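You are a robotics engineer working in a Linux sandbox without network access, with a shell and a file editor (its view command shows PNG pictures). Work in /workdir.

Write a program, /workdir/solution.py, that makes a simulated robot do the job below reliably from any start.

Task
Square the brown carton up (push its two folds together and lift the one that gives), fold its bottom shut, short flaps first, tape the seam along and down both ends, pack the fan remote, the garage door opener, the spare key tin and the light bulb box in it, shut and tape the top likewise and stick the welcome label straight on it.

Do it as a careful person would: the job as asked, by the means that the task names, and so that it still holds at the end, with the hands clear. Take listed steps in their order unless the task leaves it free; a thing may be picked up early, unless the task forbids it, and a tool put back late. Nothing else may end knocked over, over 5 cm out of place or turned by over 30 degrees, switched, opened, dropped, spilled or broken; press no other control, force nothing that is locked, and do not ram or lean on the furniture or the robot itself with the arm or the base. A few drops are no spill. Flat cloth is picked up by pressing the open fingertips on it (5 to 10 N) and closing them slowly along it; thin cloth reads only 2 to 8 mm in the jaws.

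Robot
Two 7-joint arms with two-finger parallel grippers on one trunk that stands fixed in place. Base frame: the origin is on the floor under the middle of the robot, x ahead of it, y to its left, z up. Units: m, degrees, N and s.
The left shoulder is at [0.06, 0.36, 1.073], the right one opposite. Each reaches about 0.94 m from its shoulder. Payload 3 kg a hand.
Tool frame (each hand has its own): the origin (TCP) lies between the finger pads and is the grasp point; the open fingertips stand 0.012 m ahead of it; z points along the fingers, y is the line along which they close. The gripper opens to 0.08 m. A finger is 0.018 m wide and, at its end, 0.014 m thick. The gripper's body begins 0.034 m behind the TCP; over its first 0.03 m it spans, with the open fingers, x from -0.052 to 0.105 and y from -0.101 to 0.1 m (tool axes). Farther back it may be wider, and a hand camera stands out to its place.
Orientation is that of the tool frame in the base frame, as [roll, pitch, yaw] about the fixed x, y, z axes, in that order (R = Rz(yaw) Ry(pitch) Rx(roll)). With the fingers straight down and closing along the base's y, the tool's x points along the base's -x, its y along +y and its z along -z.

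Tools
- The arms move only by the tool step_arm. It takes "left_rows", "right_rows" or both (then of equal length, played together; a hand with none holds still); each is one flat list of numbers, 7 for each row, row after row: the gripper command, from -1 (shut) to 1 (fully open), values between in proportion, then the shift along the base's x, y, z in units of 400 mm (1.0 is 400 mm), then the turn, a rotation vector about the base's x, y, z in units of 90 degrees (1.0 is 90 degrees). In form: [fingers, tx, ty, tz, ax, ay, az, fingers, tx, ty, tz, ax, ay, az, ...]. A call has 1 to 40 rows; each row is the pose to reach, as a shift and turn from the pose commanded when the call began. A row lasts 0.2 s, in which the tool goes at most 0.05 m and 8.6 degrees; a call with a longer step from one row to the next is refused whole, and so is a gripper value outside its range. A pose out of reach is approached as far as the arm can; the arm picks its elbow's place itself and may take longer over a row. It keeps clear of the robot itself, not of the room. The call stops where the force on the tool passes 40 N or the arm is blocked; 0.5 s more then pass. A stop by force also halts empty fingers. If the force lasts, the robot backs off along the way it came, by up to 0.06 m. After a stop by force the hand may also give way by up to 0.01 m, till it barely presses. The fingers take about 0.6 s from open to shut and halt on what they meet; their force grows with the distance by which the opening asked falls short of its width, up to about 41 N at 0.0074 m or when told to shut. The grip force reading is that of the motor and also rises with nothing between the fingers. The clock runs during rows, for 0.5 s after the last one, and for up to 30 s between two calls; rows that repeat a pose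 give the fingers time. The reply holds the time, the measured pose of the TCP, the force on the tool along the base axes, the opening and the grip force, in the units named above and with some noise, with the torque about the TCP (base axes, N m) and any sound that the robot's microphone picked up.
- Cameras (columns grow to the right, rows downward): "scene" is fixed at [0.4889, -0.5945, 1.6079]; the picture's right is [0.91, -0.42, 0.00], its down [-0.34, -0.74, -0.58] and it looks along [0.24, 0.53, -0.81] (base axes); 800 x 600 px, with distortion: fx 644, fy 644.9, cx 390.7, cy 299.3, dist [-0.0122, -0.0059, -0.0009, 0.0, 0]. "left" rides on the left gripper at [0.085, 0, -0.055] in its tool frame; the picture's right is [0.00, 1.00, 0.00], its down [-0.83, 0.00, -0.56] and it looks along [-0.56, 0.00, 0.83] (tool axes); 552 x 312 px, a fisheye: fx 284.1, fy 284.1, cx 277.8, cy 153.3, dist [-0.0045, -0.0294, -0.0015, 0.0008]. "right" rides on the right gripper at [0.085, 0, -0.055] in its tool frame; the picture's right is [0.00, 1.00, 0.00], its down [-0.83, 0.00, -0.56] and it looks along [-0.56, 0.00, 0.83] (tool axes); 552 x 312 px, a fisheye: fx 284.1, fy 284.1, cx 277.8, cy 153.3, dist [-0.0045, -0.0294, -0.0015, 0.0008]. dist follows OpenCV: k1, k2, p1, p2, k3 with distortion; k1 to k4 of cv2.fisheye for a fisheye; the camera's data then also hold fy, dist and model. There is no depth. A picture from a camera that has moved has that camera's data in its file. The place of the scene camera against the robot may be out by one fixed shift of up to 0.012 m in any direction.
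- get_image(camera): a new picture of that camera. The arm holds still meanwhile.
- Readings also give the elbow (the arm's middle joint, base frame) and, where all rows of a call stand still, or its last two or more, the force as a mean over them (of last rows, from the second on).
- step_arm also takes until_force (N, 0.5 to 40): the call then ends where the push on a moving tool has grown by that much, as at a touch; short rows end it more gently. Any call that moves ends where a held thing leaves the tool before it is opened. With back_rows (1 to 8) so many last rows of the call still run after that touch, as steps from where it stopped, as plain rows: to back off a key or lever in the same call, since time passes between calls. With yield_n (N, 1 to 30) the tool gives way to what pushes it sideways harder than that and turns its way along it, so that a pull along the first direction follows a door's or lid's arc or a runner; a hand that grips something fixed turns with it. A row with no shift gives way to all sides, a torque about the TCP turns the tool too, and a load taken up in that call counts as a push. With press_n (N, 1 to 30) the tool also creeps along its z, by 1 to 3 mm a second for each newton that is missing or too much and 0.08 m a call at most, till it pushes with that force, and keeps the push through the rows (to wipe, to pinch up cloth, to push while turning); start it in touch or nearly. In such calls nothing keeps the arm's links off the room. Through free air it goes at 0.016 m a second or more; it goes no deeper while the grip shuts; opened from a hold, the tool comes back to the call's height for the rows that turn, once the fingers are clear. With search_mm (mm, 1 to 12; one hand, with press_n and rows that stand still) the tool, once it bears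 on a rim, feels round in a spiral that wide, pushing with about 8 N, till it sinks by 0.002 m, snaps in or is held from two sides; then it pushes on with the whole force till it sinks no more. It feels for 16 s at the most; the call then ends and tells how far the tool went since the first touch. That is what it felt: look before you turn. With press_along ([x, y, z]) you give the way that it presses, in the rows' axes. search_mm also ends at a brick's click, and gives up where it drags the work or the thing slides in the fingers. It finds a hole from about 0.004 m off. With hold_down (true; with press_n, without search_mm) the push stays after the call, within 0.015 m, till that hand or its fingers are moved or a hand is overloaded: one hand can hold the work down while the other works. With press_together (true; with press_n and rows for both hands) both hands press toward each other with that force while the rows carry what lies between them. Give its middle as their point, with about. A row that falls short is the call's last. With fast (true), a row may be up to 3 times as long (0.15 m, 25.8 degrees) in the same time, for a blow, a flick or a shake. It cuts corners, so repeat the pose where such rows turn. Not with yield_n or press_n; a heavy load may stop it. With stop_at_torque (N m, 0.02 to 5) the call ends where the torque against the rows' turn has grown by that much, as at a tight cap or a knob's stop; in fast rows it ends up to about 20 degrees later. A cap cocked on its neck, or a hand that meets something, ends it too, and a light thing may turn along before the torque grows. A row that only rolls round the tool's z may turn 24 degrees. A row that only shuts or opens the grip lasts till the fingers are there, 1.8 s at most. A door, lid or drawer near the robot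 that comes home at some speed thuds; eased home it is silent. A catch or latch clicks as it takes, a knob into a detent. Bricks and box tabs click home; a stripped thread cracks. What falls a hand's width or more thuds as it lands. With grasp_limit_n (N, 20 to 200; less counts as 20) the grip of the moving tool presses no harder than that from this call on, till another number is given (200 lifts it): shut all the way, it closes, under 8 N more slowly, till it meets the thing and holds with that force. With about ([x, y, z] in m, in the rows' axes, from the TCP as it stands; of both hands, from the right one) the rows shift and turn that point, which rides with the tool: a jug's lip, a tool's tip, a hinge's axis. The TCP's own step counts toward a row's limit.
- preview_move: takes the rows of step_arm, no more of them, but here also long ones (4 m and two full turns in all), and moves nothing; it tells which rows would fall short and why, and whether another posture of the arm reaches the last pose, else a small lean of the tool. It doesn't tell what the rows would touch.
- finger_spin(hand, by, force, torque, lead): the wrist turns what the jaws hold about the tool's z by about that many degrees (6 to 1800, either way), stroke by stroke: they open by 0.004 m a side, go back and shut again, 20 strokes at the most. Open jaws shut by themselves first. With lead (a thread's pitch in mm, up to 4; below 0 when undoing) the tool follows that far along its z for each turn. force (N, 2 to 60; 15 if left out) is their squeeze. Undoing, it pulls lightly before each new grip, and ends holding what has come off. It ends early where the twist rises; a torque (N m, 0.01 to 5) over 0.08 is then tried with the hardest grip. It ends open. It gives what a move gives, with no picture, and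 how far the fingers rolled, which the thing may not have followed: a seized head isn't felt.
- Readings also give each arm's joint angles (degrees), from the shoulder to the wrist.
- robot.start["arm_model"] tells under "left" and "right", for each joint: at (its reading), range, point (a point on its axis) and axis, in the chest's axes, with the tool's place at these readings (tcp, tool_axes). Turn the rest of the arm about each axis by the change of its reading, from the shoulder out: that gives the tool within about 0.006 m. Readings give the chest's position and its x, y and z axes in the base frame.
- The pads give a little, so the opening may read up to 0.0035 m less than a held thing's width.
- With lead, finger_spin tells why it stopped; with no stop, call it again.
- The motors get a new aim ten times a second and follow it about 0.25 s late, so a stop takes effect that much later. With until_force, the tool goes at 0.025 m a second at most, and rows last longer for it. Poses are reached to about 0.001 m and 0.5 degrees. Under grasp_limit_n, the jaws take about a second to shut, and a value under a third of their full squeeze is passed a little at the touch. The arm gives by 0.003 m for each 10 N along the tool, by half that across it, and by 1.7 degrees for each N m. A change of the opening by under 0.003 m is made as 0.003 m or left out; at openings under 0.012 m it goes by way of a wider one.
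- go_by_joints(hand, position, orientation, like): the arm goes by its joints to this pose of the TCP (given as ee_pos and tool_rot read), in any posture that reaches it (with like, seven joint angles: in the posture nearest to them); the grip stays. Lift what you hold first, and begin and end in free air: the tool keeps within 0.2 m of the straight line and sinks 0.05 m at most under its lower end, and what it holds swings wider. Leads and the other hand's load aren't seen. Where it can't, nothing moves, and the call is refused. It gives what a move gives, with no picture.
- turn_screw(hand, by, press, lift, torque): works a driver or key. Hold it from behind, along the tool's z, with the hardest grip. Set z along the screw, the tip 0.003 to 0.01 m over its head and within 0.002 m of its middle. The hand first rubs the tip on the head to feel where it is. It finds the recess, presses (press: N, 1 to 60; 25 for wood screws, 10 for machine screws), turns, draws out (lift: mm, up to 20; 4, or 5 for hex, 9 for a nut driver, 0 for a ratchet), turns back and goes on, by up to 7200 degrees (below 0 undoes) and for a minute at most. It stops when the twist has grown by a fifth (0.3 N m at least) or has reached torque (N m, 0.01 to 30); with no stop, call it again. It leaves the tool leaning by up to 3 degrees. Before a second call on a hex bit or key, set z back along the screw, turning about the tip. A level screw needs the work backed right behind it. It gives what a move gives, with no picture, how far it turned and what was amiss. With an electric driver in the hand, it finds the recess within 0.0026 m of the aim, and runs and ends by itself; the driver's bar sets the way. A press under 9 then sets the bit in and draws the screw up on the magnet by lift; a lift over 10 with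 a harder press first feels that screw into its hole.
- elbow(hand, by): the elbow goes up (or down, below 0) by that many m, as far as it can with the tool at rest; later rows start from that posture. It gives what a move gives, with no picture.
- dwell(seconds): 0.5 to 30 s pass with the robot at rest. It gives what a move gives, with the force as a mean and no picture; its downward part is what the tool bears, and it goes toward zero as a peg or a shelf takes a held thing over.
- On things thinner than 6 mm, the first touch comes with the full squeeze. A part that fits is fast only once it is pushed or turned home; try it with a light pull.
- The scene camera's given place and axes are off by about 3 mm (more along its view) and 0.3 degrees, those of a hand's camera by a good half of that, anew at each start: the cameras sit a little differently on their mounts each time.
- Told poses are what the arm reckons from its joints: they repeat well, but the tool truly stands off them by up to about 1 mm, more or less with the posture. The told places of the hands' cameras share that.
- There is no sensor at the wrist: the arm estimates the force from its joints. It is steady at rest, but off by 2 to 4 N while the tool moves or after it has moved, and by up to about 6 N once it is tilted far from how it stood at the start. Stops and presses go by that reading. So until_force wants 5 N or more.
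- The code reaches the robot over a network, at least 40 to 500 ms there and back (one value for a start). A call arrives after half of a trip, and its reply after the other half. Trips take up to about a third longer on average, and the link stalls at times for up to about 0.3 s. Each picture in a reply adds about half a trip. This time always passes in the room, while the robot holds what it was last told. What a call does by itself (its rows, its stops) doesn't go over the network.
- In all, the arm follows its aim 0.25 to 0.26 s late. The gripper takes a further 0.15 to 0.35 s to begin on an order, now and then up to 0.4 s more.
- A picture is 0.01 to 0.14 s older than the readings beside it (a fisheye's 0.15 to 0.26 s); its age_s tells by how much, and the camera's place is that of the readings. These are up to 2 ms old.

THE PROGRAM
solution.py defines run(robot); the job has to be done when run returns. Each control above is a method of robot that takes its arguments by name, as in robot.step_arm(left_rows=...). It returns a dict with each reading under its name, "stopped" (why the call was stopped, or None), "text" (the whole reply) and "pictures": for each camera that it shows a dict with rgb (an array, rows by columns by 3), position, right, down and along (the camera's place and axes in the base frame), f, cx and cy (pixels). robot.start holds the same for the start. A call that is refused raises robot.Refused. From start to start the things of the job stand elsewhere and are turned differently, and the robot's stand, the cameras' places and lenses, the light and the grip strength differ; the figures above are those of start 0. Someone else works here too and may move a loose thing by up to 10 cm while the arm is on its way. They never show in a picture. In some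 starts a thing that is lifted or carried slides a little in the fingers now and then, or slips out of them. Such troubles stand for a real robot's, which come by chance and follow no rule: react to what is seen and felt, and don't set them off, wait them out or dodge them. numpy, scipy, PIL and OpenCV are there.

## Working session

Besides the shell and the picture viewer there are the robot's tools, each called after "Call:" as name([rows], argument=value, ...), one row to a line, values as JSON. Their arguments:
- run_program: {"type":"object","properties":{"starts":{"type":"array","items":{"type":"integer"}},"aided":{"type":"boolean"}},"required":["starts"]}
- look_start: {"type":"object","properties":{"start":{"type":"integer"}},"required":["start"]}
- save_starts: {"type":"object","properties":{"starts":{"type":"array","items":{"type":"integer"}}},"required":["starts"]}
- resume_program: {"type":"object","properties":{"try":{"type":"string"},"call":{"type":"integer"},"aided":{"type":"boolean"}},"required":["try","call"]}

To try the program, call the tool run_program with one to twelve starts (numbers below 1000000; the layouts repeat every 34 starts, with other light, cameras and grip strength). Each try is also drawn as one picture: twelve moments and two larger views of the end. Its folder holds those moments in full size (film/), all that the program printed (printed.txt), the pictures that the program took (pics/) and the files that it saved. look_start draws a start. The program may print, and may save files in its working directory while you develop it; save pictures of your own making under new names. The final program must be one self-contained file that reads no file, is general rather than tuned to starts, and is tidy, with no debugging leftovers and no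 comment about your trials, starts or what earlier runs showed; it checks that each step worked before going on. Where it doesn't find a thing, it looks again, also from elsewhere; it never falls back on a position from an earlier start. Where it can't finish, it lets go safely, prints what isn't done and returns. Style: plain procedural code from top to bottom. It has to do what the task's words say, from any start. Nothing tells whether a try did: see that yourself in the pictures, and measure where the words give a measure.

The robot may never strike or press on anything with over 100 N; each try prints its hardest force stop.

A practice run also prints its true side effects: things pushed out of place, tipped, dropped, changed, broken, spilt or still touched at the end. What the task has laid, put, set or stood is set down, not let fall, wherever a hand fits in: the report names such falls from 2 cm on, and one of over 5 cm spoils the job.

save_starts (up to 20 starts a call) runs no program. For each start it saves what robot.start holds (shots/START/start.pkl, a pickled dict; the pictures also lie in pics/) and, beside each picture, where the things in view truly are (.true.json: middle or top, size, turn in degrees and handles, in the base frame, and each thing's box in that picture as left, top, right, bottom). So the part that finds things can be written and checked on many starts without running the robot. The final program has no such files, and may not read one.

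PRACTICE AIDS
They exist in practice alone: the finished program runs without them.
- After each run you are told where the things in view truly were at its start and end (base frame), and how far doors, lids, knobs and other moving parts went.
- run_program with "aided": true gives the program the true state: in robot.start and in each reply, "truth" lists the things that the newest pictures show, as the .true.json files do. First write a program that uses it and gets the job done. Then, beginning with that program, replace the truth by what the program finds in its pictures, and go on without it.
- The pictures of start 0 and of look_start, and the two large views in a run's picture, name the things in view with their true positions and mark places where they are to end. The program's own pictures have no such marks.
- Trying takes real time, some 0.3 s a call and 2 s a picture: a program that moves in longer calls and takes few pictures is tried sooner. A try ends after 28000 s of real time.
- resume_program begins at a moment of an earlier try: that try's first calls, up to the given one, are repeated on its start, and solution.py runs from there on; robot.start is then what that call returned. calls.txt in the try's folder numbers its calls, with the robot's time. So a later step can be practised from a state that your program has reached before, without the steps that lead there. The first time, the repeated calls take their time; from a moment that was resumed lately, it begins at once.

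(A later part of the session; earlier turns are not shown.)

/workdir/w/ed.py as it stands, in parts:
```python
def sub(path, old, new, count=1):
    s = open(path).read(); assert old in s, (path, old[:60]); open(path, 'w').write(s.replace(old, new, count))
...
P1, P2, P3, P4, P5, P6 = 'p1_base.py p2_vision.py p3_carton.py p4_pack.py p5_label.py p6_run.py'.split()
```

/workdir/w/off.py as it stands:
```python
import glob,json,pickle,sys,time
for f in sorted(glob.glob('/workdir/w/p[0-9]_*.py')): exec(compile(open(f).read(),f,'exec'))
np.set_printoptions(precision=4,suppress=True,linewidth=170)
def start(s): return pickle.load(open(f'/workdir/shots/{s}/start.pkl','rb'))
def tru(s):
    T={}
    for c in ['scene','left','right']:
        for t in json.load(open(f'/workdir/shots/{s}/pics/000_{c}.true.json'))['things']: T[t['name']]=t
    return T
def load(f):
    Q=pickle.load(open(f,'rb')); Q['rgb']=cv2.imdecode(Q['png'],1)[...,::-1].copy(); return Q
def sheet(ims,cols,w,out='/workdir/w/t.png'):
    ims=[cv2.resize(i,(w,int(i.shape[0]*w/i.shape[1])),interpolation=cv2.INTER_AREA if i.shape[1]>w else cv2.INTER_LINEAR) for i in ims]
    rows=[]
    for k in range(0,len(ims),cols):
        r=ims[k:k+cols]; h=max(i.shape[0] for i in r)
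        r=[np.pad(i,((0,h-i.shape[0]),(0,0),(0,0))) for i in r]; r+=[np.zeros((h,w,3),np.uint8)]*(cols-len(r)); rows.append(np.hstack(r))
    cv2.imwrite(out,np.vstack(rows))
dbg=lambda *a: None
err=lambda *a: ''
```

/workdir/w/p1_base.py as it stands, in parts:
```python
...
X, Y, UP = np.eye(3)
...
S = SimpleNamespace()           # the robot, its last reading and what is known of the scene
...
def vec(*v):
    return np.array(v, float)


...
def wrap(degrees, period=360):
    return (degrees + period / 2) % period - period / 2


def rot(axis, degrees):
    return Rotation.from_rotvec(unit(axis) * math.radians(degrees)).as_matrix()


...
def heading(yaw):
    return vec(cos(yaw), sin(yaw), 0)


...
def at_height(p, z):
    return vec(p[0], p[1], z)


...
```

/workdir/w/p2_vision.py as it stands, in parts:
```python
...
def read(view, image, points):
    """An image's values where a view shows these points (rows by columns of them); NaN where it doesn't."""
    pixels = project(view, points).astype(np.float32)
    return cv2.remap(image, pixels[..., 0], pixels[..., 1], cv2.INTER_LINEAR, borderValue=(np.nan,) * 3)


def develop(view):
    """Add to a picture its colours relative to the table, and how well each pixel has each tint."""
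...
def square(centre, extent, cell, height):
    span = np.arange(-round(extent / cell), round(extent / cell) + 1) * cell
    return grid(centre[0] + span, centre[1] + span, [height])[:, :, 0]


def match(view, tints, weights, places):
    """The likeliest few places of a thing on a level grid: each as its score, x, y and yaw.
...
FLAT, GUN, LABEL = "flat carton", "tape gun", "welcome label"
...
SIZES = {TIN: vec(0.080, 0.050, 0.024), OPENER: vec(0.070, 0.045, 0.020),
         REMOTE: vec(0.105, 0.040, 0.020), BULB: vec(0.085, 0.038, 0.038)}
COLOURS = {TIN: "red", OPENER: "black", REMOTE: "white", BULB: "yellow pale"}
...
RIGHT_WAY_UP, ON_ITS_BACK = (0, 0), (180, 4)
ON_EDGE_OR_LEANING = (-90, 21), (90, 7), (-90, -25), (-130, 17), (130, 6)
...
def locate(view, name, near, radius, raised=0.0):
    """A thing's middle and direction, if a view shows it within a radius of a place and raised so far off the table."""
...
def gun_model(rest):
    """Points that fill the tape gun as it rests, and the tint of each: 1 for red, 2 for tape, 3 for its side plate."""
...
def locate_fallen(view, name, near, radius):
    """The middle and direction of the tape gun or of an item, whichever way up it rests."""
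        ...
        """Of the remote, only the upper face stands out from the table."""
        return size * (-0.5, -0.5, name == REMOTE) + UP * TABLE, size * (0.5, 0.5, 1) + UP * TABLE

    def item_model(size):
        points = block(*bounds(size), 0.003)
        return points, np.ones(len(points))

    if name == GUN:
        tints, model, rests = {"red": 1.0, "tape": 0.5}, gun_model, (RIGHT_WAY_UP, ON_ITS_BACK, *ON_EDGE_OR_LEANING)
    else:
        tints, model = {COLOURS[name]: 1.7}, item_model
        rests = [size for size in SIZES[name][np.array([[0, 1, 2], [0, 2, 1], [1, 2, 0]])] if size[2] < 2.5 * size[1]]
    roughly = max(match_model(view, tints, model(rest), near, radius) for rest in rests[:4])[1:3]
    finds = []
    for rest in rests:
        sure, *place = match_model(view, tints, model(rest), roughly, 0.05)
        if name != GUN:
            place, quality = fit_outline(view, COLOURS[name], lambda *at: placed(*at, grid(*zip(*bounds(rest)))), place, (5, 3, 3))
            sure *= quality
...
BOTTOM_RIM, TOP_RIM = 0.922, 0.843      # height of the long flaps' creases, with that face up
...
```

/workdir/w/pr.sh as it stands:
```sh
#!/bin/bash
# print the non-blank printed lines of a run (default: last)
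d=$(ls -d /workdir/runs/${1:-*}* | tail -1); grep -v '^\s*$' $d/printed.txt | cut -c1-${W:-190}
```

```bash
cd /workdir/w; ./pr.sh 116 | grep -vE '^  q|  pic' | cut -c1-175 | head -120
```

```text
===== 3 shutting and taping the bottom t313 call 0
   carton [0.44 0.51 0.66 0.85 0.58]
BOX [ 0.6149 -0.2363] yaw 9.3 skew 2.4 err [-0.7  1.7] 0.3 true skew 2.4  bbf=40.6 bw=92.4 fbf=40.7 lbf=90.3 lw=87.6 rbf=90
stage creased
   locate tape gun sure 0.99 [ 0.6546 -0.8124] 6.7 err [-1.4  1.6] 0.7 z0.769 tilt 0
shut t340 |l [0.555, -0.248, 0.938] F[1.6, -0.2, 19.1] w0.0284
grip t349 |r [0.616, -0.835, 0.768] F[1.9, -1.6, 3.3] w0.022
   GUN taken centre [ 0.  -1.5 11. ] handle [ -4.  -1. -15.] ff 19.5 M [0.18, 0.13, -0.04]  bbf=90.3 bw=89.7 fbf=90.3 lbf=90.1 ltf=0 lw=90.3 rbf=90.1 rw=90.3
   GUN poised centre [ 0.  -0.5 12. ] handle [ -6.  -0. -17.] ff 20.3 M [0.26, -0.24, -0.47]  bbf=90.3 bw=89.7 fbf=90.3 lbf=90.1 ltf=0 lw=90.3 rbf=90.1 rw=90.3
   STOP stopped in row 6 (right hand): the held thing left the tool; the commanded pose is now the measured one
Letting go, as the tape gun has slipped out of the fingers.
FAILED Failed('the tape gun has slipped out of the fingers') ['tape:1412', 'tape_seam:1372', 'go:172', 'move:1770', 'move:163']
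 t360 |l [0.555, -0.248, 0.938] F[-0.1, 0.7, 19.9] w0.0284 |r [0.746, -0.288, 1.135] F[0.5, -1.1, -0.8] w0.0
   locate tape gun sure 0.23 [ 0.8928 -0.1529] 82.5 
   fallen tape gun [0.3  0.44 0.67 0.34 0.3  0.37 0.57] [ 0.8539 -0.3044] -120 (-90, 21) 
   locate tape gun sure 0.16 [ 0.8972 -0.3311] -101.1 err [ 43.2 -25.1] 17.9 z0.789 tilt 90
   fallen tape gun [0.3  0.49 0.77 0.38 0.38 0.38 0.63] [ 0.8539 -0.3044] -120 (-90, 21) err [-0.1  1.6] -1.0 z0.789 tilt 90
   carton [0.45 0.49 0.55 0.6  0.82]
BOX [ 0.6132 -0.233 ] yaw 7.7 skew -0.1 err [0.4 1.2] 0.7 true skew -0.2  bbf=53.4 bw=89.8 fbf=53.3 lbf=90.3 lw=90.2 rbf=90.1
on t401 |r [0.613, -0.233, 0.951] F[0.2, -0.2, 7.5] w0.0796
[ 0.6132 -0.233   0.982 ]
   locate tape gun sure 0.08 [ 0.8497 -0.2153] -28.5 err [-4.3 90.7] -89.5 z0.789 tilt 90
   fallen tape gun [0.3  0.49 0.77 0.37 0.39 0.38 0.63] [ 0.8539 -0.3044] -120 (-90, 21) err [-0.1  1.6] -1.0 z0.789 tilt 90
   carton [0.4  0.47 0.52 0.53 0.73]
BOX [ 0.5989 -0.5041] yaw 7.9 skew -0.9 err [0.2 2.2] -0.1 true skew 0.0  bbf=53.4 bw=90 fbf=53.3 lbf=90.1 lw=90 rbf=89.9
DRAG [-0.0866  0.05   -0.    ] 0 0 [ 0.3971 -0.1445 -0.9063]
on t438 |r [0.816, -0.328, 0.862] F[0.2, -1.3, 9.3] w0.0
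[ 0.8163 -0.3276  0.8779]
   locate tape gun sure 0.90 [ 0.77   -0.2667] -129.3 err [ 0.  -1.7] -0.3 z0.775 tilt 6
   locate tape gun sure 0.96 [ 0.7704 -0.2668] -128.9 err [ 0.4 -1.8] 0.1 z0.775 tilt 6
   carton [0.41 0.47 0.51 0.56 0.68]
BOX [ 0.5991 -0.5019] yaw 8.5 skew -1.2 err [0.4 4.4] 0.5 true skew 0.0  bbf=53.4 bw=90 fbf=53.3 lbf=90.1 lw=90 rbf=89.9
DRAG [-0.08  0.    0.  ] -50 0 [ 0.  0. -1.]
on t475 |r [0.747, -0.297, 0.813] F[-2.8, -0.9, 10.0] w0.0496
[ 0.7465 -0.2964  0.824 ]
   locate tape gun sure 0.99 [ 0.713  -0.2525] -125.2 err [-2.  -0.5] -0.2 z0.769 tilt 0
   locate tape gun sure 0.94 [ 0.7144 -0.2525] -126.6 err [-0.6 -0.5] -1.6 z0.769 tilt 0
   carton [0.41 0.47 0.51 0.56 0.68]
BOX [ 0.6    -0.5009] yaw 8.8 skew -1.9 err [1.4 5.4] 0.8 true skew 0.0  bbf=53.4 bw=90 fbf=53.3 lbf=90.1 lw=90 rbf=89.9
DRAG [0.0346 0.02   0.    ] 50 0 [-0.  0. -1.]
on t515 |r [0.692, -0.283, 0.806] F[-2.9, -1.2, 9.1] w0.05
[ 0.6917 -0.283   0.824 ]
   locate tape gun sure 0.99 [ 0.7493 -0.2403] -104.1 err [-1.7  0.7] -0.1 z0.769 tilt 0
   carton [0.41 0.47 0.5  0.55 0.67]
BOX [ 0.5999 -0.5017] yaw 9.0 skew -1.4 err [1.2 4.6] 1.0 true skew 0.0  bbf=53.4 bw=90 fbf=53.3 lbf=90.1 lw=90 rbf=89.9
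DRAG [-0.0346  0.02    0.    ] 50 0 [-0.  0. -1.]
on t548 |r [0.741, -0.278, 0.81] F[-2.5, -1.2, 11.2] w0.0492
[ 0.7401 -0.2772  0.824 ]
   locate tape gun sure 0.95 [ 0.7142 -0.2102] -87.3 err [-1.8 -1.2] -0.3 z0.769 tilt 0
   carton [0.41 0.46 0.52 0.56 0.72]
BOX [ 0.5983 -0.5026] yaw 8.2 skew -1.0 err [-0.4  3.7] 0.2 true skew 0.0  bbf=53.4 bw=90 fbf=53.3 lbf=90.1 lw=90 rbf=89.9
DRAG [-0.0346 -0.02    0.    ] 50 0 [-0.  0. -1.]
on t583 |r [0.717, -0.248, 0.81] F[-2.7, -0.9, 9.9] w0.0494
[ 0.716  -0.2482  0.824 ]
   STOP stopped in row 12 (right hand): the force on the tool passed its limit at 40 N (the readings are from after the stop); the commanded pose is now the m
Letting go, as a move of the right hand ended early (stopped in row 12 (right hand): the force on the tool passed its limit at 40 N (the readings are from after the stop); the
FAILED Failed('a move of the right hand ended early (stopped in row 12 (right hand): the force on the tool passed its limit at 40 N (the readings are from after the stop); the
 t586 |l [0.42, 0.3, 1.12] F[-0.5, -0.1, 0.2] w0.0796 |r [0.692, -0.266, 0.807] F[-2.0, -0.7, 1.1] w0.0496
   locate tape gun sure 0.97 [ 0.6875 -0.2224] -87.4 err [-1.5 -0.4] -0.4 z0.769 tilt 0
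   carton [0.41 0.47 0.5  0.57 0.67]
BOX [ 0.5993 -0.5015] yaw 8.5 skew -1.5 err [0.6 4.8] 0.5 true skew 0.0  bbf=53.4 bw=90 fbf=53.3 lbf=90.1 lw=90 rbf=89.9
DRAG [0.04 0.   0.  ] 50 0 [-0.  0. -1.]
on t623 |r [0.69, -0.261, 0.809] F[-2.0, 0.1, 8.6] w0.0494
[ 0.6892 -0.2604  0.824 ]
   locate tape gun sure 0.98 [ 0.7225 -0.216 ] -58.5 err [-1.5 -1. ] -0.5 z0.769 tilt 0
   carton [0.42 0.46 0.51 0.56 0.67]
BOX [ 0.5988 -0.502 ] yaw 8.2 skew -1.4 err [0.1 4.3] 0.2 true skew 0.0  bbf=53.4 bw=90 fbf=53.3 lbf=90.1 lw=90 rbf=89.9
DRAG [-0.0346 -0.02    0.    ] 0 0 [-0.  0. -1.]
on t663 |r [0.743, -0.248, 0.81] F[-3.0, -0.2, 9.9] w0.0494
[ 0.7423 -0.2484  0.824 ]
   locate tape gun sure 0.97 [ 0.6919 -0.2346] -59.0 err [-0.1 -0.6] -0.0 z0.769 tilt 0
   carton [0.41 0.47 0.5  0.56 0.67]
BOX [ 0.5988 -0.5017] yaw 8.5 skew -1.2 err [0.2 4.6] 0.5 true skew 0.0  bbf=53.4 bw=90 fbf=53.3 lbf=90.1 lw=90 rbf=89.9
grip t693 |r [0.656, -0.209, 0.768] F[-0.4, 0.0, 2.1] w0.022
   GUN taken centre [ 2.  -0.5 10. ] handle [ -2.   0. -16.] ff 20.4 M [0.29, 0.15, -0.05]  bbf=53.4 btf=-0.3 bw=90 ltf=0.3 rbf=89.9 rtf=-0.1 rw=90
   GUN put centre [ 2.   0.5 12. ] handle [ -3.   0. -17.] ff 19.8 M [0.14, 0.25, 0.04]  fbf=53.3 ftf=7.1 lbf=90.1 ltf=0.3 lw=90 rbf=89.9 rtf=-0.1 rw=90
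set t708 |r [0.62, -0.817, 0.769] F[-0.4, -0.2, 0.0] w0.06
   locate tape gun sure 0.99 [ 0.6595 -0.7988] 0.6 err [-0.5  1.2] 0.6 z0.769 tilt 0
   carton [0.41 0.47 0.51 0.56 0.69]
BOX [ 0.5985 -0.502 ] yaw 8.3 skew -0.8 err [-0.2  4.3] 0.3 true skew 0.0  bbf=53.4 bw=90 fbf=53.3 lbf=90.1 lw=90 rbf=89.9
on t733 |r [0.599, -0.501, 0.952] F[-0.3, 0.5, 7.9] w0.0796
[ 0.5985 -0.502   0.982 ]
   locate tape gun sure 0.99 [ 0.6588 -0.7987] 0.6 err [-1.2  1.3] 0.6 z0.769 tilt 0
   carton [0.43 0.47 0.43 0.55 0.78]
BOX [ 0.6125 -0.2456] yaw 8.2 skew 0.3 err [ 2.3 -0.3] 0.2 true skew -0.3  bbf=53.3 bw=89.7 fbf=53.3 lbf=90 lw=90.3 rbf=89.8
stage shut
   locate tape gun sure 0.99 [ 0.6582 -0.7987] 0.4 err [-1.8  1.3] 0.4 z0.769 tilt 0
shut t774 |l [0.551, -0.256, 0.938] F[-1.4, -1.2, 19.7] w0.027
grip t784 |r [0.618, -0.817, 0.768] F[-0.7, 0.3, 4.5] w0.022
   GUN taken centre [-1.   0.5 11. ] handle [ -4.   0. -15.] ff 19.9 M [0.09, 0.2, -0.08]  bbf=90.3 bw=89.5 fbf=90.3 lbf=90 ltf=0.2 lw=90.5 rbf=90 rw=90.5
   STOP stopped in row 4 (right hand): the held thing left the tool; the commanded pose is now the measured one
Letting go, as the tape gun has slipped out of the fingers.
FAILED Failed('the tape gun has slipped out of the fingers') ['tape:1412', 'tape_seam:1370', 'go:172', 'move:1770', 'move:163']
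 t786 |l [0.551, -0.255, 0.938] F[-1.0, -2.4, 19.2] w0.027 |r [0.618, -0.816, 0.925] F[-0.3, -0.2, 1.3] w0.0
   locate tape gun sure 0.98 [ 0.6213 -0.7818] 21.9 err [-2.7  1.2] -0.1 z0.769 tilt 0
grip t813 |r [0.591, -0.813, 0.769] F[-0.1, -0.4, 1.9] w0.022
   GUN taken centre [ 0.  -0.5 13. ] handle [ -6.   0. -16.] ff 20.1 M [0.01, 0.2, -0.11] 
   GUN put centre [ 0.  -0.5 13. ] handle [ -5.   0. -15.] ff 19.9 M [0.03, 0.2, 0.03] 
set t820 |r [0.62, -0.818, 0.769] F[-1.4, -0.4, 1.0] w0.06
   locate tape gun sure 1.00 [ 0.6611 -0.7991] 0.2 err [-0.9  0.9] 0.2 z0.769 tilt 0
   carton [0.43 0.47 0.45 0.54 0.76]
BOX [ 0.6107 -0.2404] yaw 8.0 skew 0.2 err [1.5 2. ] 0.0 true skew -0.3  bbf=53.4 bw=89.7 fbf=53.3 lbf=90.3 lw=90.3 rbf=90.1
stage shut
   locate tape gun sure 0.99 [ 0.6608 -0.7987] 0.3 err [-1.2  1.3] 0.3 z0.769 tilt 0
shut t855 |l [0.549, -0.249, 0.938] F[-0.1, -0.7, 21.2] w0.0276
grip t864 |r [0.621, -0.816, 0.768] F[0.3, -0.3, 0.7] w0.022
   GUN taken centre [ 0.  -0.5 11. ] handle [ -4.  -0. -16.] ff 19.9 M [0.11, 0.08, -0.11]  bbf=90.3 bw=89.7 fbf=90.3 lbf=90.2 ltf=0.2 lw=90.3 rbf=90.1 rw=90.3
   GUN poised centre [-1.   0.5 12. ] handle [ -5.   0. -17.] ff 20.2 M [0.25, -0.2, -0.37]  bbf=90.3 bw=89.7 fbf=90.3 lbf=90.2 ltf=0.2 lw=90.2 rbf=90.1 rw=90.2
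feel -0.0034 t881 |l [0.549, -0.249, 0.938] F[-0.3, -1.6, 19.6] w0.0276 |r [0.763, -0.219, 1.06] F[3.6, 0.8, -4.7] w0.022
   HEARD t883 heard: rip, rip
run t883 |r [0.746, -0.222, 1.073] F[5.0, -0.4, -5.9] w0.0236
run t885 |r [0.746, -0.222, 1.1] F[3.6, 0.1, -6.1] w0.0236
run t888 |r [0.733, -0.224, 1.127] F[1.8, -0.4, -4.4] w0.022
   HEARD t892 heard: rip
feel 0.0021 t892 |l [0.549, -0.249, 0.938] F[0.1, -2.0, 19.2] w0.0278 |r [0.733, -0.223, 1.121] F[1.5, -0.5, 4.1] w0.022
   HEARD t893 heard: rip
run t893 |r [0.699, -0.228, 1.121] F[2.1, 0.8, 9.7] w0.022
held t903 |l [0.572, -0.174, 0.938] F[-5.7, -0.7, 24.5] w0.0402
   HEARD t909 heard: rip, rip, rip, rip, rip
run t909 |r [0.472, -0.26, 1.118] F[2.8, -0.1, 3.5] w0.0226
```

```bash
cd /workdir/w; cat s30.py; cat > s31.py <<'E'
exec(open('off.py').read())
ims=[]
for k in (31,32,33,34):
    v=develop(load(f'/workdir/runs/114_start206/v0{k}_right.pkl'))
    ims.append(v['rgb'][...,::-1].copy())
    ims.append((np.dstack([np.nan_to_num(v['card']),np.nan_to_num(v['tape']),np.nan_to_num(v['red'])])*255).astype(np.uint8))
sheet(ims,2,552)
E
python s31.py
```

```text
exec(open('off.py').read())
import os
from multiprocessing import Pool
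def pick(f):
    Q=pickle.load(open(f,'rb')); v=Q['truth'].get('red tape gun')
    if Q['cam']!='right' or not v: return None
    p=Q['poses']['right'][0]
    if v['centre'][2]>.83 or v['centre'][2]<.74 or p[2]<.93: return None
    px=project(Q,vec(*v['centre']))
    if not (120<px[0]<430 and 40<px[1]<250): return None
    if np.linalg.norm(Q['position']-vec(*v['centre']))>.48: return None
    return f,v['tilt'],tuple(v['centre']),v['yaw']
fs=[f for r in ('09[1-9]','10[0-9]','11[0-9]') for f in sorted(glob.glob(f'/workdir/runs/{r}_*/v*_right.pkl'))]
with Pool(8) as P: L=[x for x in P.map(pick,fs,chunksize=20) if x and x[1]>12]
seen={}
for x in L: seen.setdefault((x[0].split('/')[3],round(x[2][0],2),round(x[2][1],2)),[]).append(x)
L=[y for v in seen.values() for y in v[:3]]
print(len(fs),len(seen),len(L)); pickle.dump(L,open('fallen_set.pkl','wb'))
```

View /workdir/w/t.png

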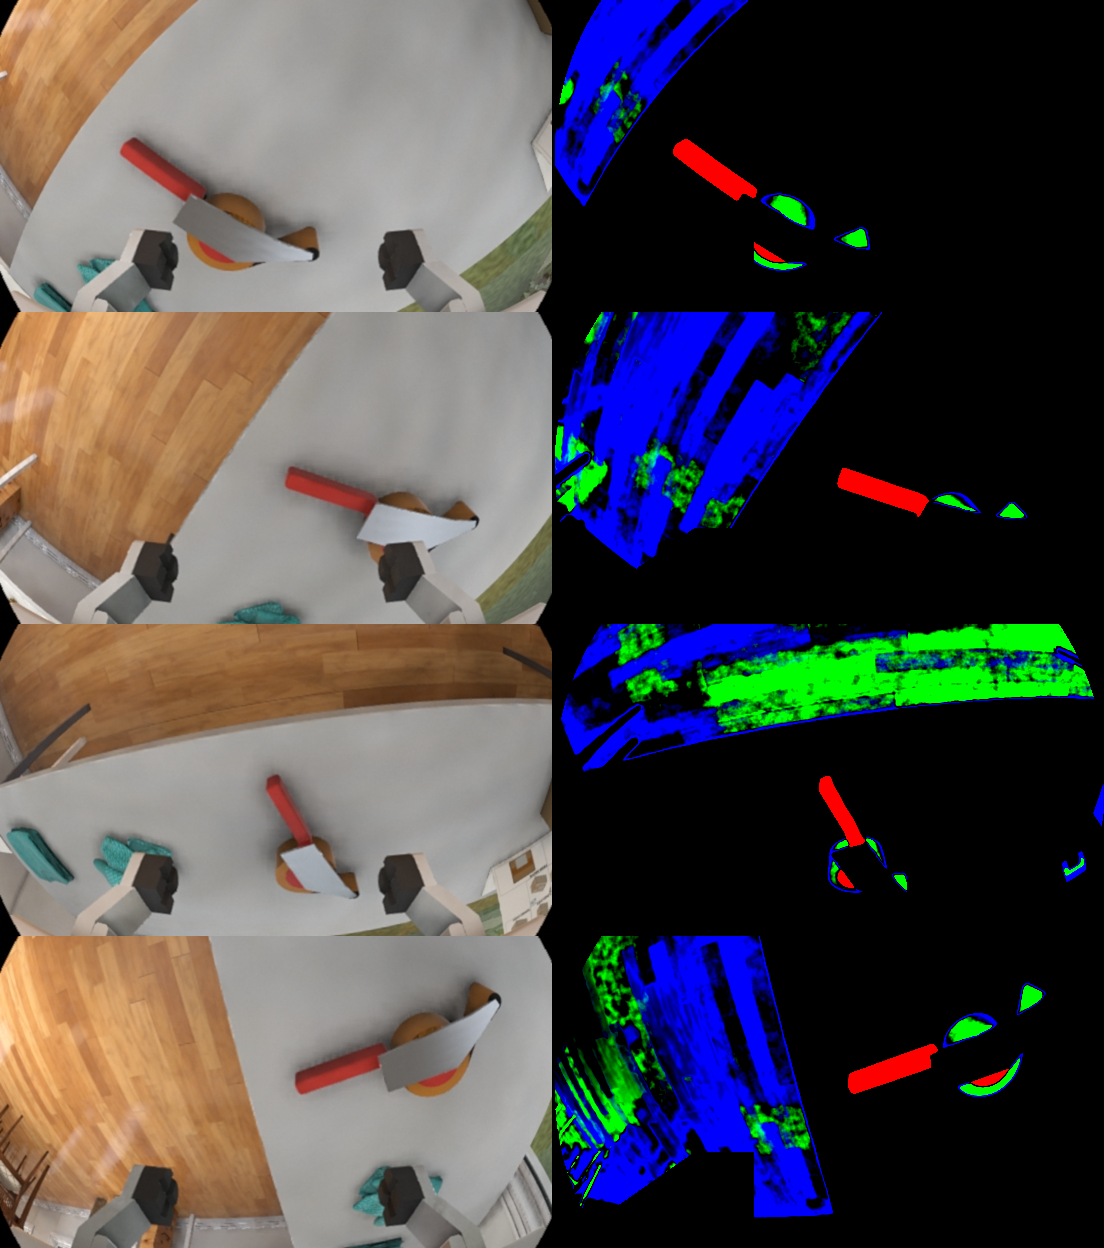

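```bash
cd /workdir/w; ./pr.sh 114_start206 | grep -A3 -E "pic 3[1-6] " | grep -E "pic|fallen|locate|DRAG" | cut -c1-170 | head -30; cat > s32.py <<'E'
exec(open('off.py').read())
from multiprocessing import Pool
L=pickle.load(open('fallen_set.pkl','rb'))
L+=[(f'/workdir/runs/114_start206/v0{k}_right.pkl',176,(.652,-.931,.77),16) for k in (31,32,33,34)]
import collections
print(collections.Counter(round(x[1],-1) for x in L))
E
python s32.py
```

```text
  pic 31 right
   locate tape gun sure 0.13 [ 0.6306 -0.8758] 24.7 err [-21.4  55.2] 8.7 z0.767 tilt 176
   fallen tape gun [0.32 0.46 0.55 0.35 0.33 0.43 0.58] [ 0.4752 -0.944 ] -168 (130, 6) err [-176.8  -13. ] -4.0 z0.767 tilt 176
  pic 32 right
   locate tape gun sure 0.30 [ 0.6305 -0.8994] 14.8 err [-21.5  31.6] -1.2 z0.767 tilt 176
   fallen tape gun [0.27 0.4  0.53 0.35 0.25 0.39 0.47] [ 0.4712 -0.944 ] -174 (-90, 21) err [-180.8  -13. ] -10.0 z0.767 tilt 176
  pic 33 right
   locate tape gun sure 0.26 [ 0.6345 -0.9024] 14.2 err [-17.5  28.6] -1.8 z0.767 tilt 176
   fallen tape gun [0.28 0.48 0.52 0.46 0.35 0.5  0.47] [ 0.4392 -0.956 ] -174 (-90, 21) err [-212.8  -25. ] -10.0 z0.767 tilt 176
  pic 34 right
   locate tape gun sure 0.30 [ 0.4779 -0.9714] -165.9 err [-174.1  -40.4] -1.9 z0.767 tilt 176
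   fallen tape gun [0.31 0.46 0.54 0.4  0.33 0.46 0.57] [ 0.4752 -0.94  ] -168 (130, 6) err [-176.8   -9. ] -4.0 z0.767 tilt 176
DRAG [0.0309 0.0951 0.    ] 0 0 [ 0.  0. -1.]
  pic 35 right
   locate tape gun sure 0.31 [ 0.6309 -0.8994] 14.7 err [-21.1  31.6] -1.3 z0.767 tilt 176
   fallen tape gun [0.27 0.4  0.53 0.35 0.25 0.39 0.48] [ 0.4712 -0.944 ] -174 (-90, 21) err [-180.8  -13. ] -10.0 z0.767 tilt 176
  pic 36 right
   locate tape gun sure 0.30 [ 0.4735 -0.9786] -166.4 err [-178.5  -47.6] -2.4 z0.767 tilt 176
   fallen tape gun [0.28 0.46 0.51 0.43 0.35 0.49 0.46] [ 0.4392 -0.952 ] -174 (-90, 21) err [-212.8  -21. ] -10.0 z0.767 tilt 176
  pic 37 right
Counter({180: 144, 90: 57, 130: 3})
```

```bash
cd /workdir/w; cat > s32.py <<'E'
exec(open('off.py').read())
from multiprocessing import Pool
cv2.setNumThreads(1)
L=pickle.load(open('fallen_set.pkl','rb'))
L=[x for i,x in enumerate(L) if i%3==0 or 120<x[1]<140]
L+=[(f'/workdir/runs/114_start206/v0{k}_right.pkl',176,(.652,-.931,.77),16) for k in (31,32,33,34)]
rests=(RIGHT_WAY_UP, ON_ITS_BACK, *ON_EDGE_OR_LEANING); M=[gun_model(r) for r in rests]
def mm(view,tints,model,near,radius,mode):
    (body, numbers), cell = model, 0.004
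    half, height = round((1.2 * np.abs(body[:, :2]).max() + 0.035) / cell), body[:, 2].mean()
    eye = view["position"] - at_height(near, 0)
    def weights(yaw):
        points = body @ rot(UP, yaw).T
        order = np.argsort(points @ (eye - UP * height))
        cast = points + (eye - points) * (height - points[:, 2:]) / (eye[2] - points[:, 2:])
        drawing = np.zeros((2 * half + 1,) * 2)
        drawing[tuple(np.clip(np.rint(cast[order, :2] / cell).astype(int) + half, 0, 2 * half).T)] = numbers[order]
        masks = [(drawing == k + 1).astype(np.float32) for k in range(len(tints))]
        if mode==0: return [(mask - 0.25 * cv2.dilate(mask, np.ones((9, 9)))) * weight / (mask.sum() + 1) for mask, weight in zip(masks, tints.values())]
        ring = cv2.dilate(np.sign(drawing), np.ones((9, 9))) - np.sign(drawing)
        return [(mask / (mask.sum() + 1) - ring / ring.sum()) * .75 * weight for mask, weight in zip(masks, tints.values())]
    return match(view, tints, weights, square(near, half * cell + radius, cell, height))[0]
def one(x):
    f,tilt,c,yaw=x; v=develop(load(f)); c=vec(*c); out=[]
    for mode in (0,1):
        r=[mm(v,{"red":1.0,"tape":.5},m,c,.03,mode) for m in M]
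        k=int(np.argmax([q[0] for q in r])); 
        fl=c-heading(yaw)*.18
        w=max(mm(v,{"red":1.0,"tape":.5},m,fl,.03,mode)[0] for m in M[:4])
        out.append((round(r[k][0],2),k,round(math.dist(r[k][1:3],c[:2])*1e3),round(wrap(r[k][3]-yaw)),round(w,2)))
    return f[14:],tilt,out
t=time.time()
with Pool(2) as P: R=P.map(one,L)
pickle.dump(R,open('s32.pkl','wb')); print(time.time()-t)
for mode in (0,1):
    s=np.array([r[2][mode] for r in R],float); print(mode,'true',np.percentile(s[:,0],[0,5,10,25,50,90]),'flip',np.percentile(s[:,4],[50,90,95,100]),'margin',np.percentile(s[:,0]-s[:,4],[0,5,10,50]))
for r in R:
    if min(r[2][0][0],r[2][1][0])<.6 or max(r[2][0][4],r[2][1][4])>.48 or r[2][0][1]!=r[2][1][1]: print(*r)
E
python s32.py
```

```text
193.71854734420776
0 true [0.19  0.57  0.6   0.65  0.71  0.808] flip [0.41 0.46 0.47 0.5 ] margin [0.04  0.19  0.242 0.32 ]
1 true [0.19 0.57 0.6  0.67 0.72 0.81] flip [0.4   0.476 0.494 0.63 ] margin [0.04  0.18  0.252 0.32 ]
101_start144/v032_right.pkl 90 [(np.float32(0.19), 2, 0, 0, np.float32(0.04)), (np.float32(0.19), 2, 0, 0, np.float32(0.04))]
102_start144/v004_right.pkl 176 [(np.float32(0.75), 1, 0, -1, np.float32(0.27)), (np.float32(0.76), 1, 0, -1, np.float32(0.56))]
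107_start144/v024_right.pkl 126 [(np.float32(0.58), 5, 0, 3, np.float32(0.18)), (np.float32(0.58), 5, 0, 3, np.float32(0.27))]
107_start144/v044_right.pkl 126 [(np.float32(0.57), 5, 0, 3, np.float32(0.17)), (np.float32(0.57), 5, 4, 3, np.float32(0.27))]
108_start144/v114_right.pkl 90 [(np.float32(0.96), 4, 4, -3, np.float32(0.42)), (np.float32(0.95), 4, 4, -3, np.float32(0.56))]
108_start144/v122_right.pkl 90 [(np.float32(0.94), 4, 4, 2, np.float32(0.47)), (np.float32(0.94), 4, 6, 2, np.float32(0.63))]
109_start144/v030_right.pkl 176 [(np.float32(0.57), 1, 4, 3, np.float32(0.26)), (np.float32(0.57), 1, 4, 3, np.float32(0.26))]
113_start168/v009_right.pkl 90 [(np.float32(0.71), 2, 0, 0, np.float32(0.5)), (np.float32(0.71), 2, 0, 0, np.float32(0.5))]
114_start206/v032_right.pkl 176 [(np.float32(0.52), 1, 0, 2, np.float32(0.48)), (np.float32(0.53), 1, 0, 2, np.float32(0.49))]
114_start206/v032_right.pkl 176 [(np.float32(0.52), 1, 0, 2, np.float32(0.48)), (np.float32(0.53), 1, 0, 2, np.float32(0.49))]
114_start206/v033_right.pkl 176 [(np.float32(0.63), 1, 0, 2, np.float32(0.47)), (np.float32(0.64), 1, 0, 2, np.float32(0.49))]
```

```bash
cd /workdir/w; python - <<'E'
s=open('s32.py').read()
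s=s.replace('''    for mode in (0,1):
        r=[mm(v,{"red":1.0,"tape":.5},m,c,.03,mode) for m in M]''','''    for W in ({"red":.75,"tape":.75},{"red":.8,"tape card":.7}):
        mode=1
        r=[mm(v,W,m,c,.03,mode) for m in M]''').replace('mm(v,{"red":1.0,"tape":.5},m,fl','mm(v,W,m,fl').replace('if i%3==0','if i%4==0').replace("print(*r)","print(r[0],r[1],*[np.array(q,float).round(2).tolist() for q in r[2]])").replace("or r[2][0][1]!=r[2][1][1]","or r[2][0][1]!=r[2][1][1] or '206' in r[0]").replace("<.6 or","<.56 or")
open('s33.py','w').write(s)
E
python s33.py
```

```text
132.48572969436646
0 true [0.3    0.5025 0.54   0.6075 0.66   0.785 ] flip [0.3   0.355 0.38  0.5  ] margin [0.04   0.2275 0.295  0.37  ]
1 true [0.35  0.555 0.6   0.69  0.73  0.805] flip [0.34   0.465  0.5225 0.59  ] margin [-0.05   0.155  0.23   0.39 ]
101_start144/v016_right.pkl 176 [0.42, 1.0, 4.0, 0.0, 0.1] [0.51, 1.0, 4.0, 0.0, 0.17]
101_start144/v030_right.pkl 90 [0.3, 2.0, 4.0, 0.0, 0.11] [0.35, 6.0, 20.0, -96.0, 0.4]
104_start144/v068_right.pkl 176 [0.66, 1.0, 4.0, 3.0, 0.32] [0.71, 1.0, 4.0, 3.0, 0.57]
107_start144/v024_right.pkl 126 [0.54, 5.0, 0.0, 3.0, 0.2] [0.63, 5.0, 0.0, 3.0, 0.23]
107_start144/v043_right.pkl 126 [0.55, 5.0, 0.0, 3.0, 0.22] [0.59, 5.0, 0.0, 3.0, 0.23]
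107_start144/v044_right.pkl 126 [0.53, 5.0, 4.0, 3.0, 0.2] [0.6, 5.0, 4.0, 3.0, 0.23]
109_start144/v056_right.pkl 176 [0.67, 1.0, 4.0, 0.0, 0.3] [0.75, 1.0, 4.0, 0.0, 0.59]
110_start144/v049_right.pkl 176 [0.52, 1.0, 4.0, 4.0, 0.14] [0.57, 1.0, 0.0, 4.0, 0.15]
110_start144/v143_right.pkl 176 [0.71, 1.0, 4.0, 2.0, 0.33] [0.78, 1.0, 4.0, 2.0, 0.53]
114_start206/v031_right.pkl 176 [0.7, 1.0, 6.0, 2.0, 0.35] [0.77, 1.0, 6.0, 2.0, 0.44]
114_start206/v032_right.pkl 176 [0.45, 1.0, 6.0, 2.0, 0.37] [0.51, 1.0, 6.0, 2.0, 0.52]
114_start206/v033_right.pkl 176 [0.54, 1.0, 4.0, 2.0, 0.5] [0.66, 1.0, 6.0, 2.0, 0.48]
114_start206/v034_right.pkl 176 [0.75, 1.0, 4.0, 2.0, 0.36] [0.81, 1.0, 4.0, 2.0, 0.4]
```

```bash
cd /workdir/w; cat ed.py; cat > x1.py <<'E'
from ed import *
sub(P2, '''        masks = [(drawing == k + 1).astype(np.float32) for k in range(len(tints))]
        return [(mask - 0.25 * cv2.dilate(mask, np.ones((9, 9)))) * weight / (mask.sum() + 1) for mask, weight in zip(masks, tints.values())]
''', '''        masks = [drawing == k + 1 for k in range(len(tints))]
        around = cv2.dilate(np.sign(drawing), np.ones((9, 9))) - np.sign(drawing)
        return [(mask / (mask.sum() + 1) - around / around.sum()) * weight for mask, weight in zip(masks, tints.values())]
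''')
sub(P2, '''{"red": 1.0, "tape": 0.5}, gun_model, (RIGHT_WAY_UP, ON_ITS_BACK, *ON_EDGE_OR_LEANING)
''', '''{"red": 0.64, "tape": 0.6}, gun_model, (RIGHT_WAY_UP, ON_ITS_BACK, *ON_EDGE_OR_LEANING)
        radius += 0.12                  # its middle may lie beyond either end of its handle
''')
sub(P2, '{COLOURS[name]: 1.7}', '{COLOURS[name]: 1.28}')
E
PYTHONPATH=. python x1.py; cat > s34.py <<'E'
exec(open('off.py').read())
dbg=print
S.handled=(GUN,)
for k,near in ((31,(.61,-.8)),(32,(.475,-.944)),(33,(.475,-.944)),(34,(.475,-.944))):
    v=develop(load(f'/workdir/runs/114_start206/v0{k}_right.pkl')); t=time.time()
    locate(v,GUN,vec(*near,0),.14); print(time.time()-t)
E
python s34.py; grep -l "fallen \(spare\|garage\|fan\|light\)" ../runs/*/printed.txt | head -20
```

```text
def sub(path, old, new, count=1):
    s = open(path).read(); assert old in s, (path, old[:60]); open(path, 'w').write(s.replace(old, new, count))
def between(path, a, b, new):
    s = open(path).read(); i = s.index(a); j = s.index(b, i) if b else len(s); open(path, 'w').write(s[:i] + new + s[j:])
P1, P2, P3, P4, P5, P6 = 'p1_base.py p2_vision.py p3_carton.py p4_pack.py p5_label.py p6_run.py'.split()
   locate tape gun sure 0.13 [ 0.6312 -0.8751] 24.9 
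   fallen tape gun [0.31 0.78 0.23 0.42 0.23 0.48 0.46] [ 0.65  -0.932] 18 (180, 4) 
2.6568567752838135
   locate tape gun sure 0.29 [ 0.6319 -0.8993] 14.8 
   fallen tape gun [0.23 0.52 0.28 0.37 0.18 0.42 0.33] [ 0.651 -0.932] 18 (180, 4) 
2.601335048675537
   locate tape gun sure 0.29 [ 0.4742 -0.978 ] -165.7 
   fallen tape gun [0.31 0.56 0.45 0.37 0.33 0.57 0.44] [ 0.431 -0.94 ] -174 (-130, 17) 
2.6303086280822754
   locate tape gun sure 0.30 [ 0.4789 -0.972 ] -166.1 
   fallen tape gun [0.34 0.83 0.27 0.44 0.26 0.47 0.51] [ 0.651 -0.932] 18 (180, 4) 
2.6949005126953125
../runs/097_start191/printed.txt
../runs/098_start144/printed.txt
../runs/099_start191/printed.txt
../runs/111_start165/printed.txt
../runs/114_start201/printed.txt
```

```bash
cd /workdir/w; sed -i 's/- around \/ around.sum()) \* weight/- 1.6 * around \/ around.sum()) * weight/' p2_vision.py; python s34.py | grep fallen; cat > s35.py <<'E'
exec(open('off.py').read())
from multiprocessing import Pool
import re
cv2.setNumThreads(1)
L=pickle.load(open('fallen_set.pkl','rb'))[1::5]
out=[]
dbg=lambda *a: out.append(a)
def one(x):
    f,tilt,c,yaw=x; v=develop(load(f)); c=vec(*c); out.clear()
    r=locate_fallen(v,GUN,c+vec(.06,.08,0),.14); a=out[-1]
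    return f[14:],tilt,a[2].max(),round(math.dist(a[3],c[:2])*1e3),round(wrap(a[4]-yaw)),a[5]
with Pool(2) as P: R=P.map(one,L)
print(np.percentile([r[2] for r in R],[0,5,10,25,50]))
for r in R:
    if r[2]<.58 or r[3]>10 or abs(r[4])>6: print(*r)
# items
S.places={GUN:(vec(.66,-.8,0),X),LABEL:(vec(2,0,0),X)}; S.sizes={}; S.box=(vec(.6,-.4,0),X); S.rim=TOP_RIM; S.far_side=.9
for d in ('098_start144','099_start191','111_start165','114_start201'):
    n=None
    for l in open(f'/workdir/runs/{d}/printed.txt'):
        m=re.match(r'  pic (\d+) (\w+)',l)
        if m: n=f'/workdir/runs/{d}/v{int(m[1]):03d}_{m[2]}.pkl'
        m=re.match(r'   fallen (spare key tin|garage door opener|fan remote|light bulb box) (\[.*?\]) \[(.*?)\]',l)
        if m and max(map(float,m[2][1:-1].split()))>.45:
            c=vec(*map(float,m[3].split()),0); S.places[m[1]]=(c,X); S.sizes[m[1]]=SIZES[m[1]]; out.clear(); locate_fallen(develop(load(n)),m[1],c+vec(.03,.03,0),.14); del S.places[m[1]]
            print(n[14:],m[1],m[2],'->',out[-1][2],round(math.dist(out[-1][3],c[:2])*1e3))
E
python s35.py
```

```text
   fallen tape gun [0.29 0.78 0.22 0.42 0.22 0.48 0.44] [ 0.65  -0.932] 18 (180, 4) 
   fallen tape gun [0.22 0.52 0.28 0.37 0.17 0.42 0.33] [ 0.651 -0.932] 18 (180, 4) 
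   fallen tape gun [0.19 0.61 0.31 0.33 0.14 0.36 0.31] [ 0.651 -0.932] 18 (180, 4) 
   fallen tape gun [0.32 0.83 0.29 0.43 0.25 0.47 0.51] [ 0.651 -0.932] 18 (180, 4) 
[0.21   0.4685 0.585  0.67   0.745 ]
101_start144/v016_right.pkl 176 0.47 4 0 (180, 4)
101_start144/v032_right.pkl 90 0.21 9 -6 (-90, 21)
103_start144/v005_right.pkl 176 0.54 0 0 (180, 4)
105_start144/v005_right.pkl 176 0.44 0 4 (180, 4)
108_start144/v008_right.pkl 90 0.82 20 -18 (-90, 21)
108_start144/v016_right.pkl 90 0.82 17 19 (-90, -25)
098_start144/v002_left.pkl spare key tin [0.22 0.65] -> [0.24 0.56] 3
098_start144/v004_left.pkl spare key tin [0.1  0.69] -> [0.12 0.7 ] 6
098_start144/v020_left.pkl fan remote [0.13 0.8 ] -> [0.13 0.74] 2
098_start144/v021_left.pkl fan remote [0.15 0.82] -> [0.14 0.76] 2
098_start144/v022_right.pkl fan remote [0.97 0.23] -> [0.99 0.18] 1
099_start191/v024_right.pkl fan remote [0.87 0.39] -> [0.88 0.29] 2
111_start165/v062_left.pkl garage door opener [0.33 0.81] -> [0.22 0.69] 3
111_start165/v063_left.pkl garage door opener [0.75 0.62] -> [0.47 0.24] 3
111_start165/v068_left.pkl garage door opener [0.72 0.42] -> [0.39 0.16] 3
111_start165/v069_left.pkl garage door opener [0.   0.66] -> [0.   0.59] 19
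111_start165/v075_left.pkl garage door opener [0.32 0.85] -> [0.23 0.72] 3
111_start165/v076_left.pkl garage door opener [0.74 0.47] -> [0.46 0.12] 3
111_start165/v079_left.pkl garage door opener [0.49 0.41] -> [0.24 0.21] 142
111_start165/v081_left.pkl garage door opener [0.72 0.39] -> [0.38 0.15] 3
111_start165/v082_left.pkl garage door opener [0.   0.71] -> [0.  0.7] 3
111_start165/v091_left.pkl garage door opener [0.33 0.8 ] -> [0.2  0.71] 3
111_start165/v092_left.pkl garage door opener [0.74 0.59] -> [0.47 0.2 ] 3
111_start165/v095_left.pkl garage door opener [0.49 0.41] -> [0.24 0.22] 136
111_start165/v097_left.pkl garage door opener [0.72 0.4 ] -> [0.38 0.16] 3
111_start165/v098_left.pkl garage door opener [0.   0.64] -> [0.   0.65] 9
111_start165/v107_left.pkl garage door opener [0.32 0.82] -> [0.22 0.71] 3
111_start165/v108_left.pkl garage door opener [0.74 0.54] -> [0.46 0.12] 3
111_start165/v111_left.pkl garage door opener [0.49 0.4 ] -> [0.22 0.19] 137
111_start165/v113_left.pkl garage door opener [0.69 0.37] -> [0.35 0.08] 3
111_start165/v114_left.pkl garage door opener [0.   0.65] -> [0.   0.62] 3
111_start165/v123_left.pkl garage door opener [0.33 0.83] -> [0.23 0.7 ] 3
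111_start165/v124_left.pkl garage door opener [0.75 0.6 ] -> [0.48 0.14] 3
111_start165/v127_left.pkl garage door opener [0.46 0.4 ] -> [0.24 0.2 ] 137
111_start165/v129_left.pkl garage door opener [0.69 0.39] -> [0.37 0.14] 3
111_start165/v130_left.pkl garage door opener [0.   0.67] -> [0.   0.64] 3
111_start165/v136_left.pkl garage door opener [0.31 0.81] -> [0.21 0.69] 3
111_start165/v137_left.pkl garage door opener [0.74 0.62] -> [0.48 0.13] 3
111_start165/v140_left.pkl garage door opener [0.49 0.36] -> [0.24 0.22] 135
111_start165/v142_left.pkl garage door opener [0.72 0.38] -> [0.4  0.15] 3
111_start165/v143_left.pkl garage door opener [0.   0.65] -> [0.   0.63] 2
111_start165/v152_left.pkl garage door opener [0.29 0.85] -> [0.2  0.74] 3
111_start165/v153_left.pkl garage door opener [0.74 0.57] -> [0.47 0.12] 3
111_start165/v158_left.pkl garage door opener [0.72 0.38] -> [0.4  0.15] 3
111_start165/v159_left.pkl garage door opener [0.   0.69] -> [0.   0.68] 5
111_start165/v168_left.pkl garage door opener [0.31 0.61] -> [0.23 0.69] 112
111_start165/v169_left.pkl garage door opener [0.74 0.61] -> [0.47 0.12] 3
111_start165/v172_left.pkl garage door opener [0.46 0.4 ] -> [0.25 0.22] 136
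111_start165/v174_left.pkl garage door opener [0.72 0.49] -> [0.38 0.15] 3
111_start165/v175_left.pkl garage door opener [0.   0.64] -> [0.   0.69] 8
111_start165/v184_left.pkl garage door opener [0.32 0.79] -> [0.21 0.69] 3
111_start165/v185_left.pkl garage door opener [0.74 0.62] -> [0.47 0.13] 3
111_start165/v188_left.pkl garage door opener [0.46 0.39] -> [0.25 0.2 ] 136
111_start165/v190_left.pkl garage door opener [0.69 0.41] -> [0.36 0.15] 3
111_start165/v191_left.pkl garage door opener [0.   0.68] -> [0.   0.61] 12
114_start201/v048_left.pkl spare key tin [0.1  0.82] -> [0.07 0.84] 1
114_start201/v049_left.pkl spare key tin [0.06 0.72] -> [0.06 0.76] 1
114_start201/v050_right.pkl spare key tin [0.94 0.33] -> [0.91 0.28] 3
114_start201/v062_left.pkl garage door opener [0.28 0.77] -> [0.28 0.71] 1
114_start201/v063_left.pkl garage door opener [0.29 0.72] -> [0.29 0.68] 1
114_start201/v064_right.pkl garage door opener [0.96 0.23] -> [0.98 0.18] 3
```

```bash
cd /workdir/w; sed -i 's/{COLOURS\[name\]: 1.28}/{COLOURS[name]: 1.4}/; s/{"red": 0.64, "tape": 0.6}/{"red": 0.76, "tape": 0.55}/' p2_vision.py; python s34.py | grep fallen; sed -i '/^# items/,$d' s35.py; python s35.py; grep -n "nanmean" p*.py | cut -c1-60
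```

```text
   fallen tape gun [0.31 0.85 0.26 0.47 0.26 0.55 0.5 ] [ 0.65  -0.932] 18 (180, 4) 
   fallen tape gun [0.26 0.42 0.52 0.37 0.25 0.44 0.48] [ 0.471 -0.948] -174 (-90, 21) 
   fallen tape gun [0.23 0.69 0.36 0.38 0.16 0.43 0.36] [ 0.651 -0.932] 18 (180, 4) 
   fallen tape gun [0.34 0.9  0.33 0.49 0.28 0.55 0.57] [ 0.647 -0.932] 18 (180, 4) 
[0.2    0.498  0.67   0.7375 0.805 ]
101_start144/v016_right.pkl 176 0.5 4 0 (180, 4)
101_start144/v032_right.pkl 90 0.2 9 -6 (-90, 21)
105_start144/v005_right.pkl 176 0.46 0 4 (180, 4)
108_start144/v008_right.pkl 90 0.9 20 -18 (-90, 21)
108_start144/v016_right.pkl 90 0.74 59 1 (130, 6)
p2_vision.py:244:        darkness = [np.nanmean(read(view, v
```

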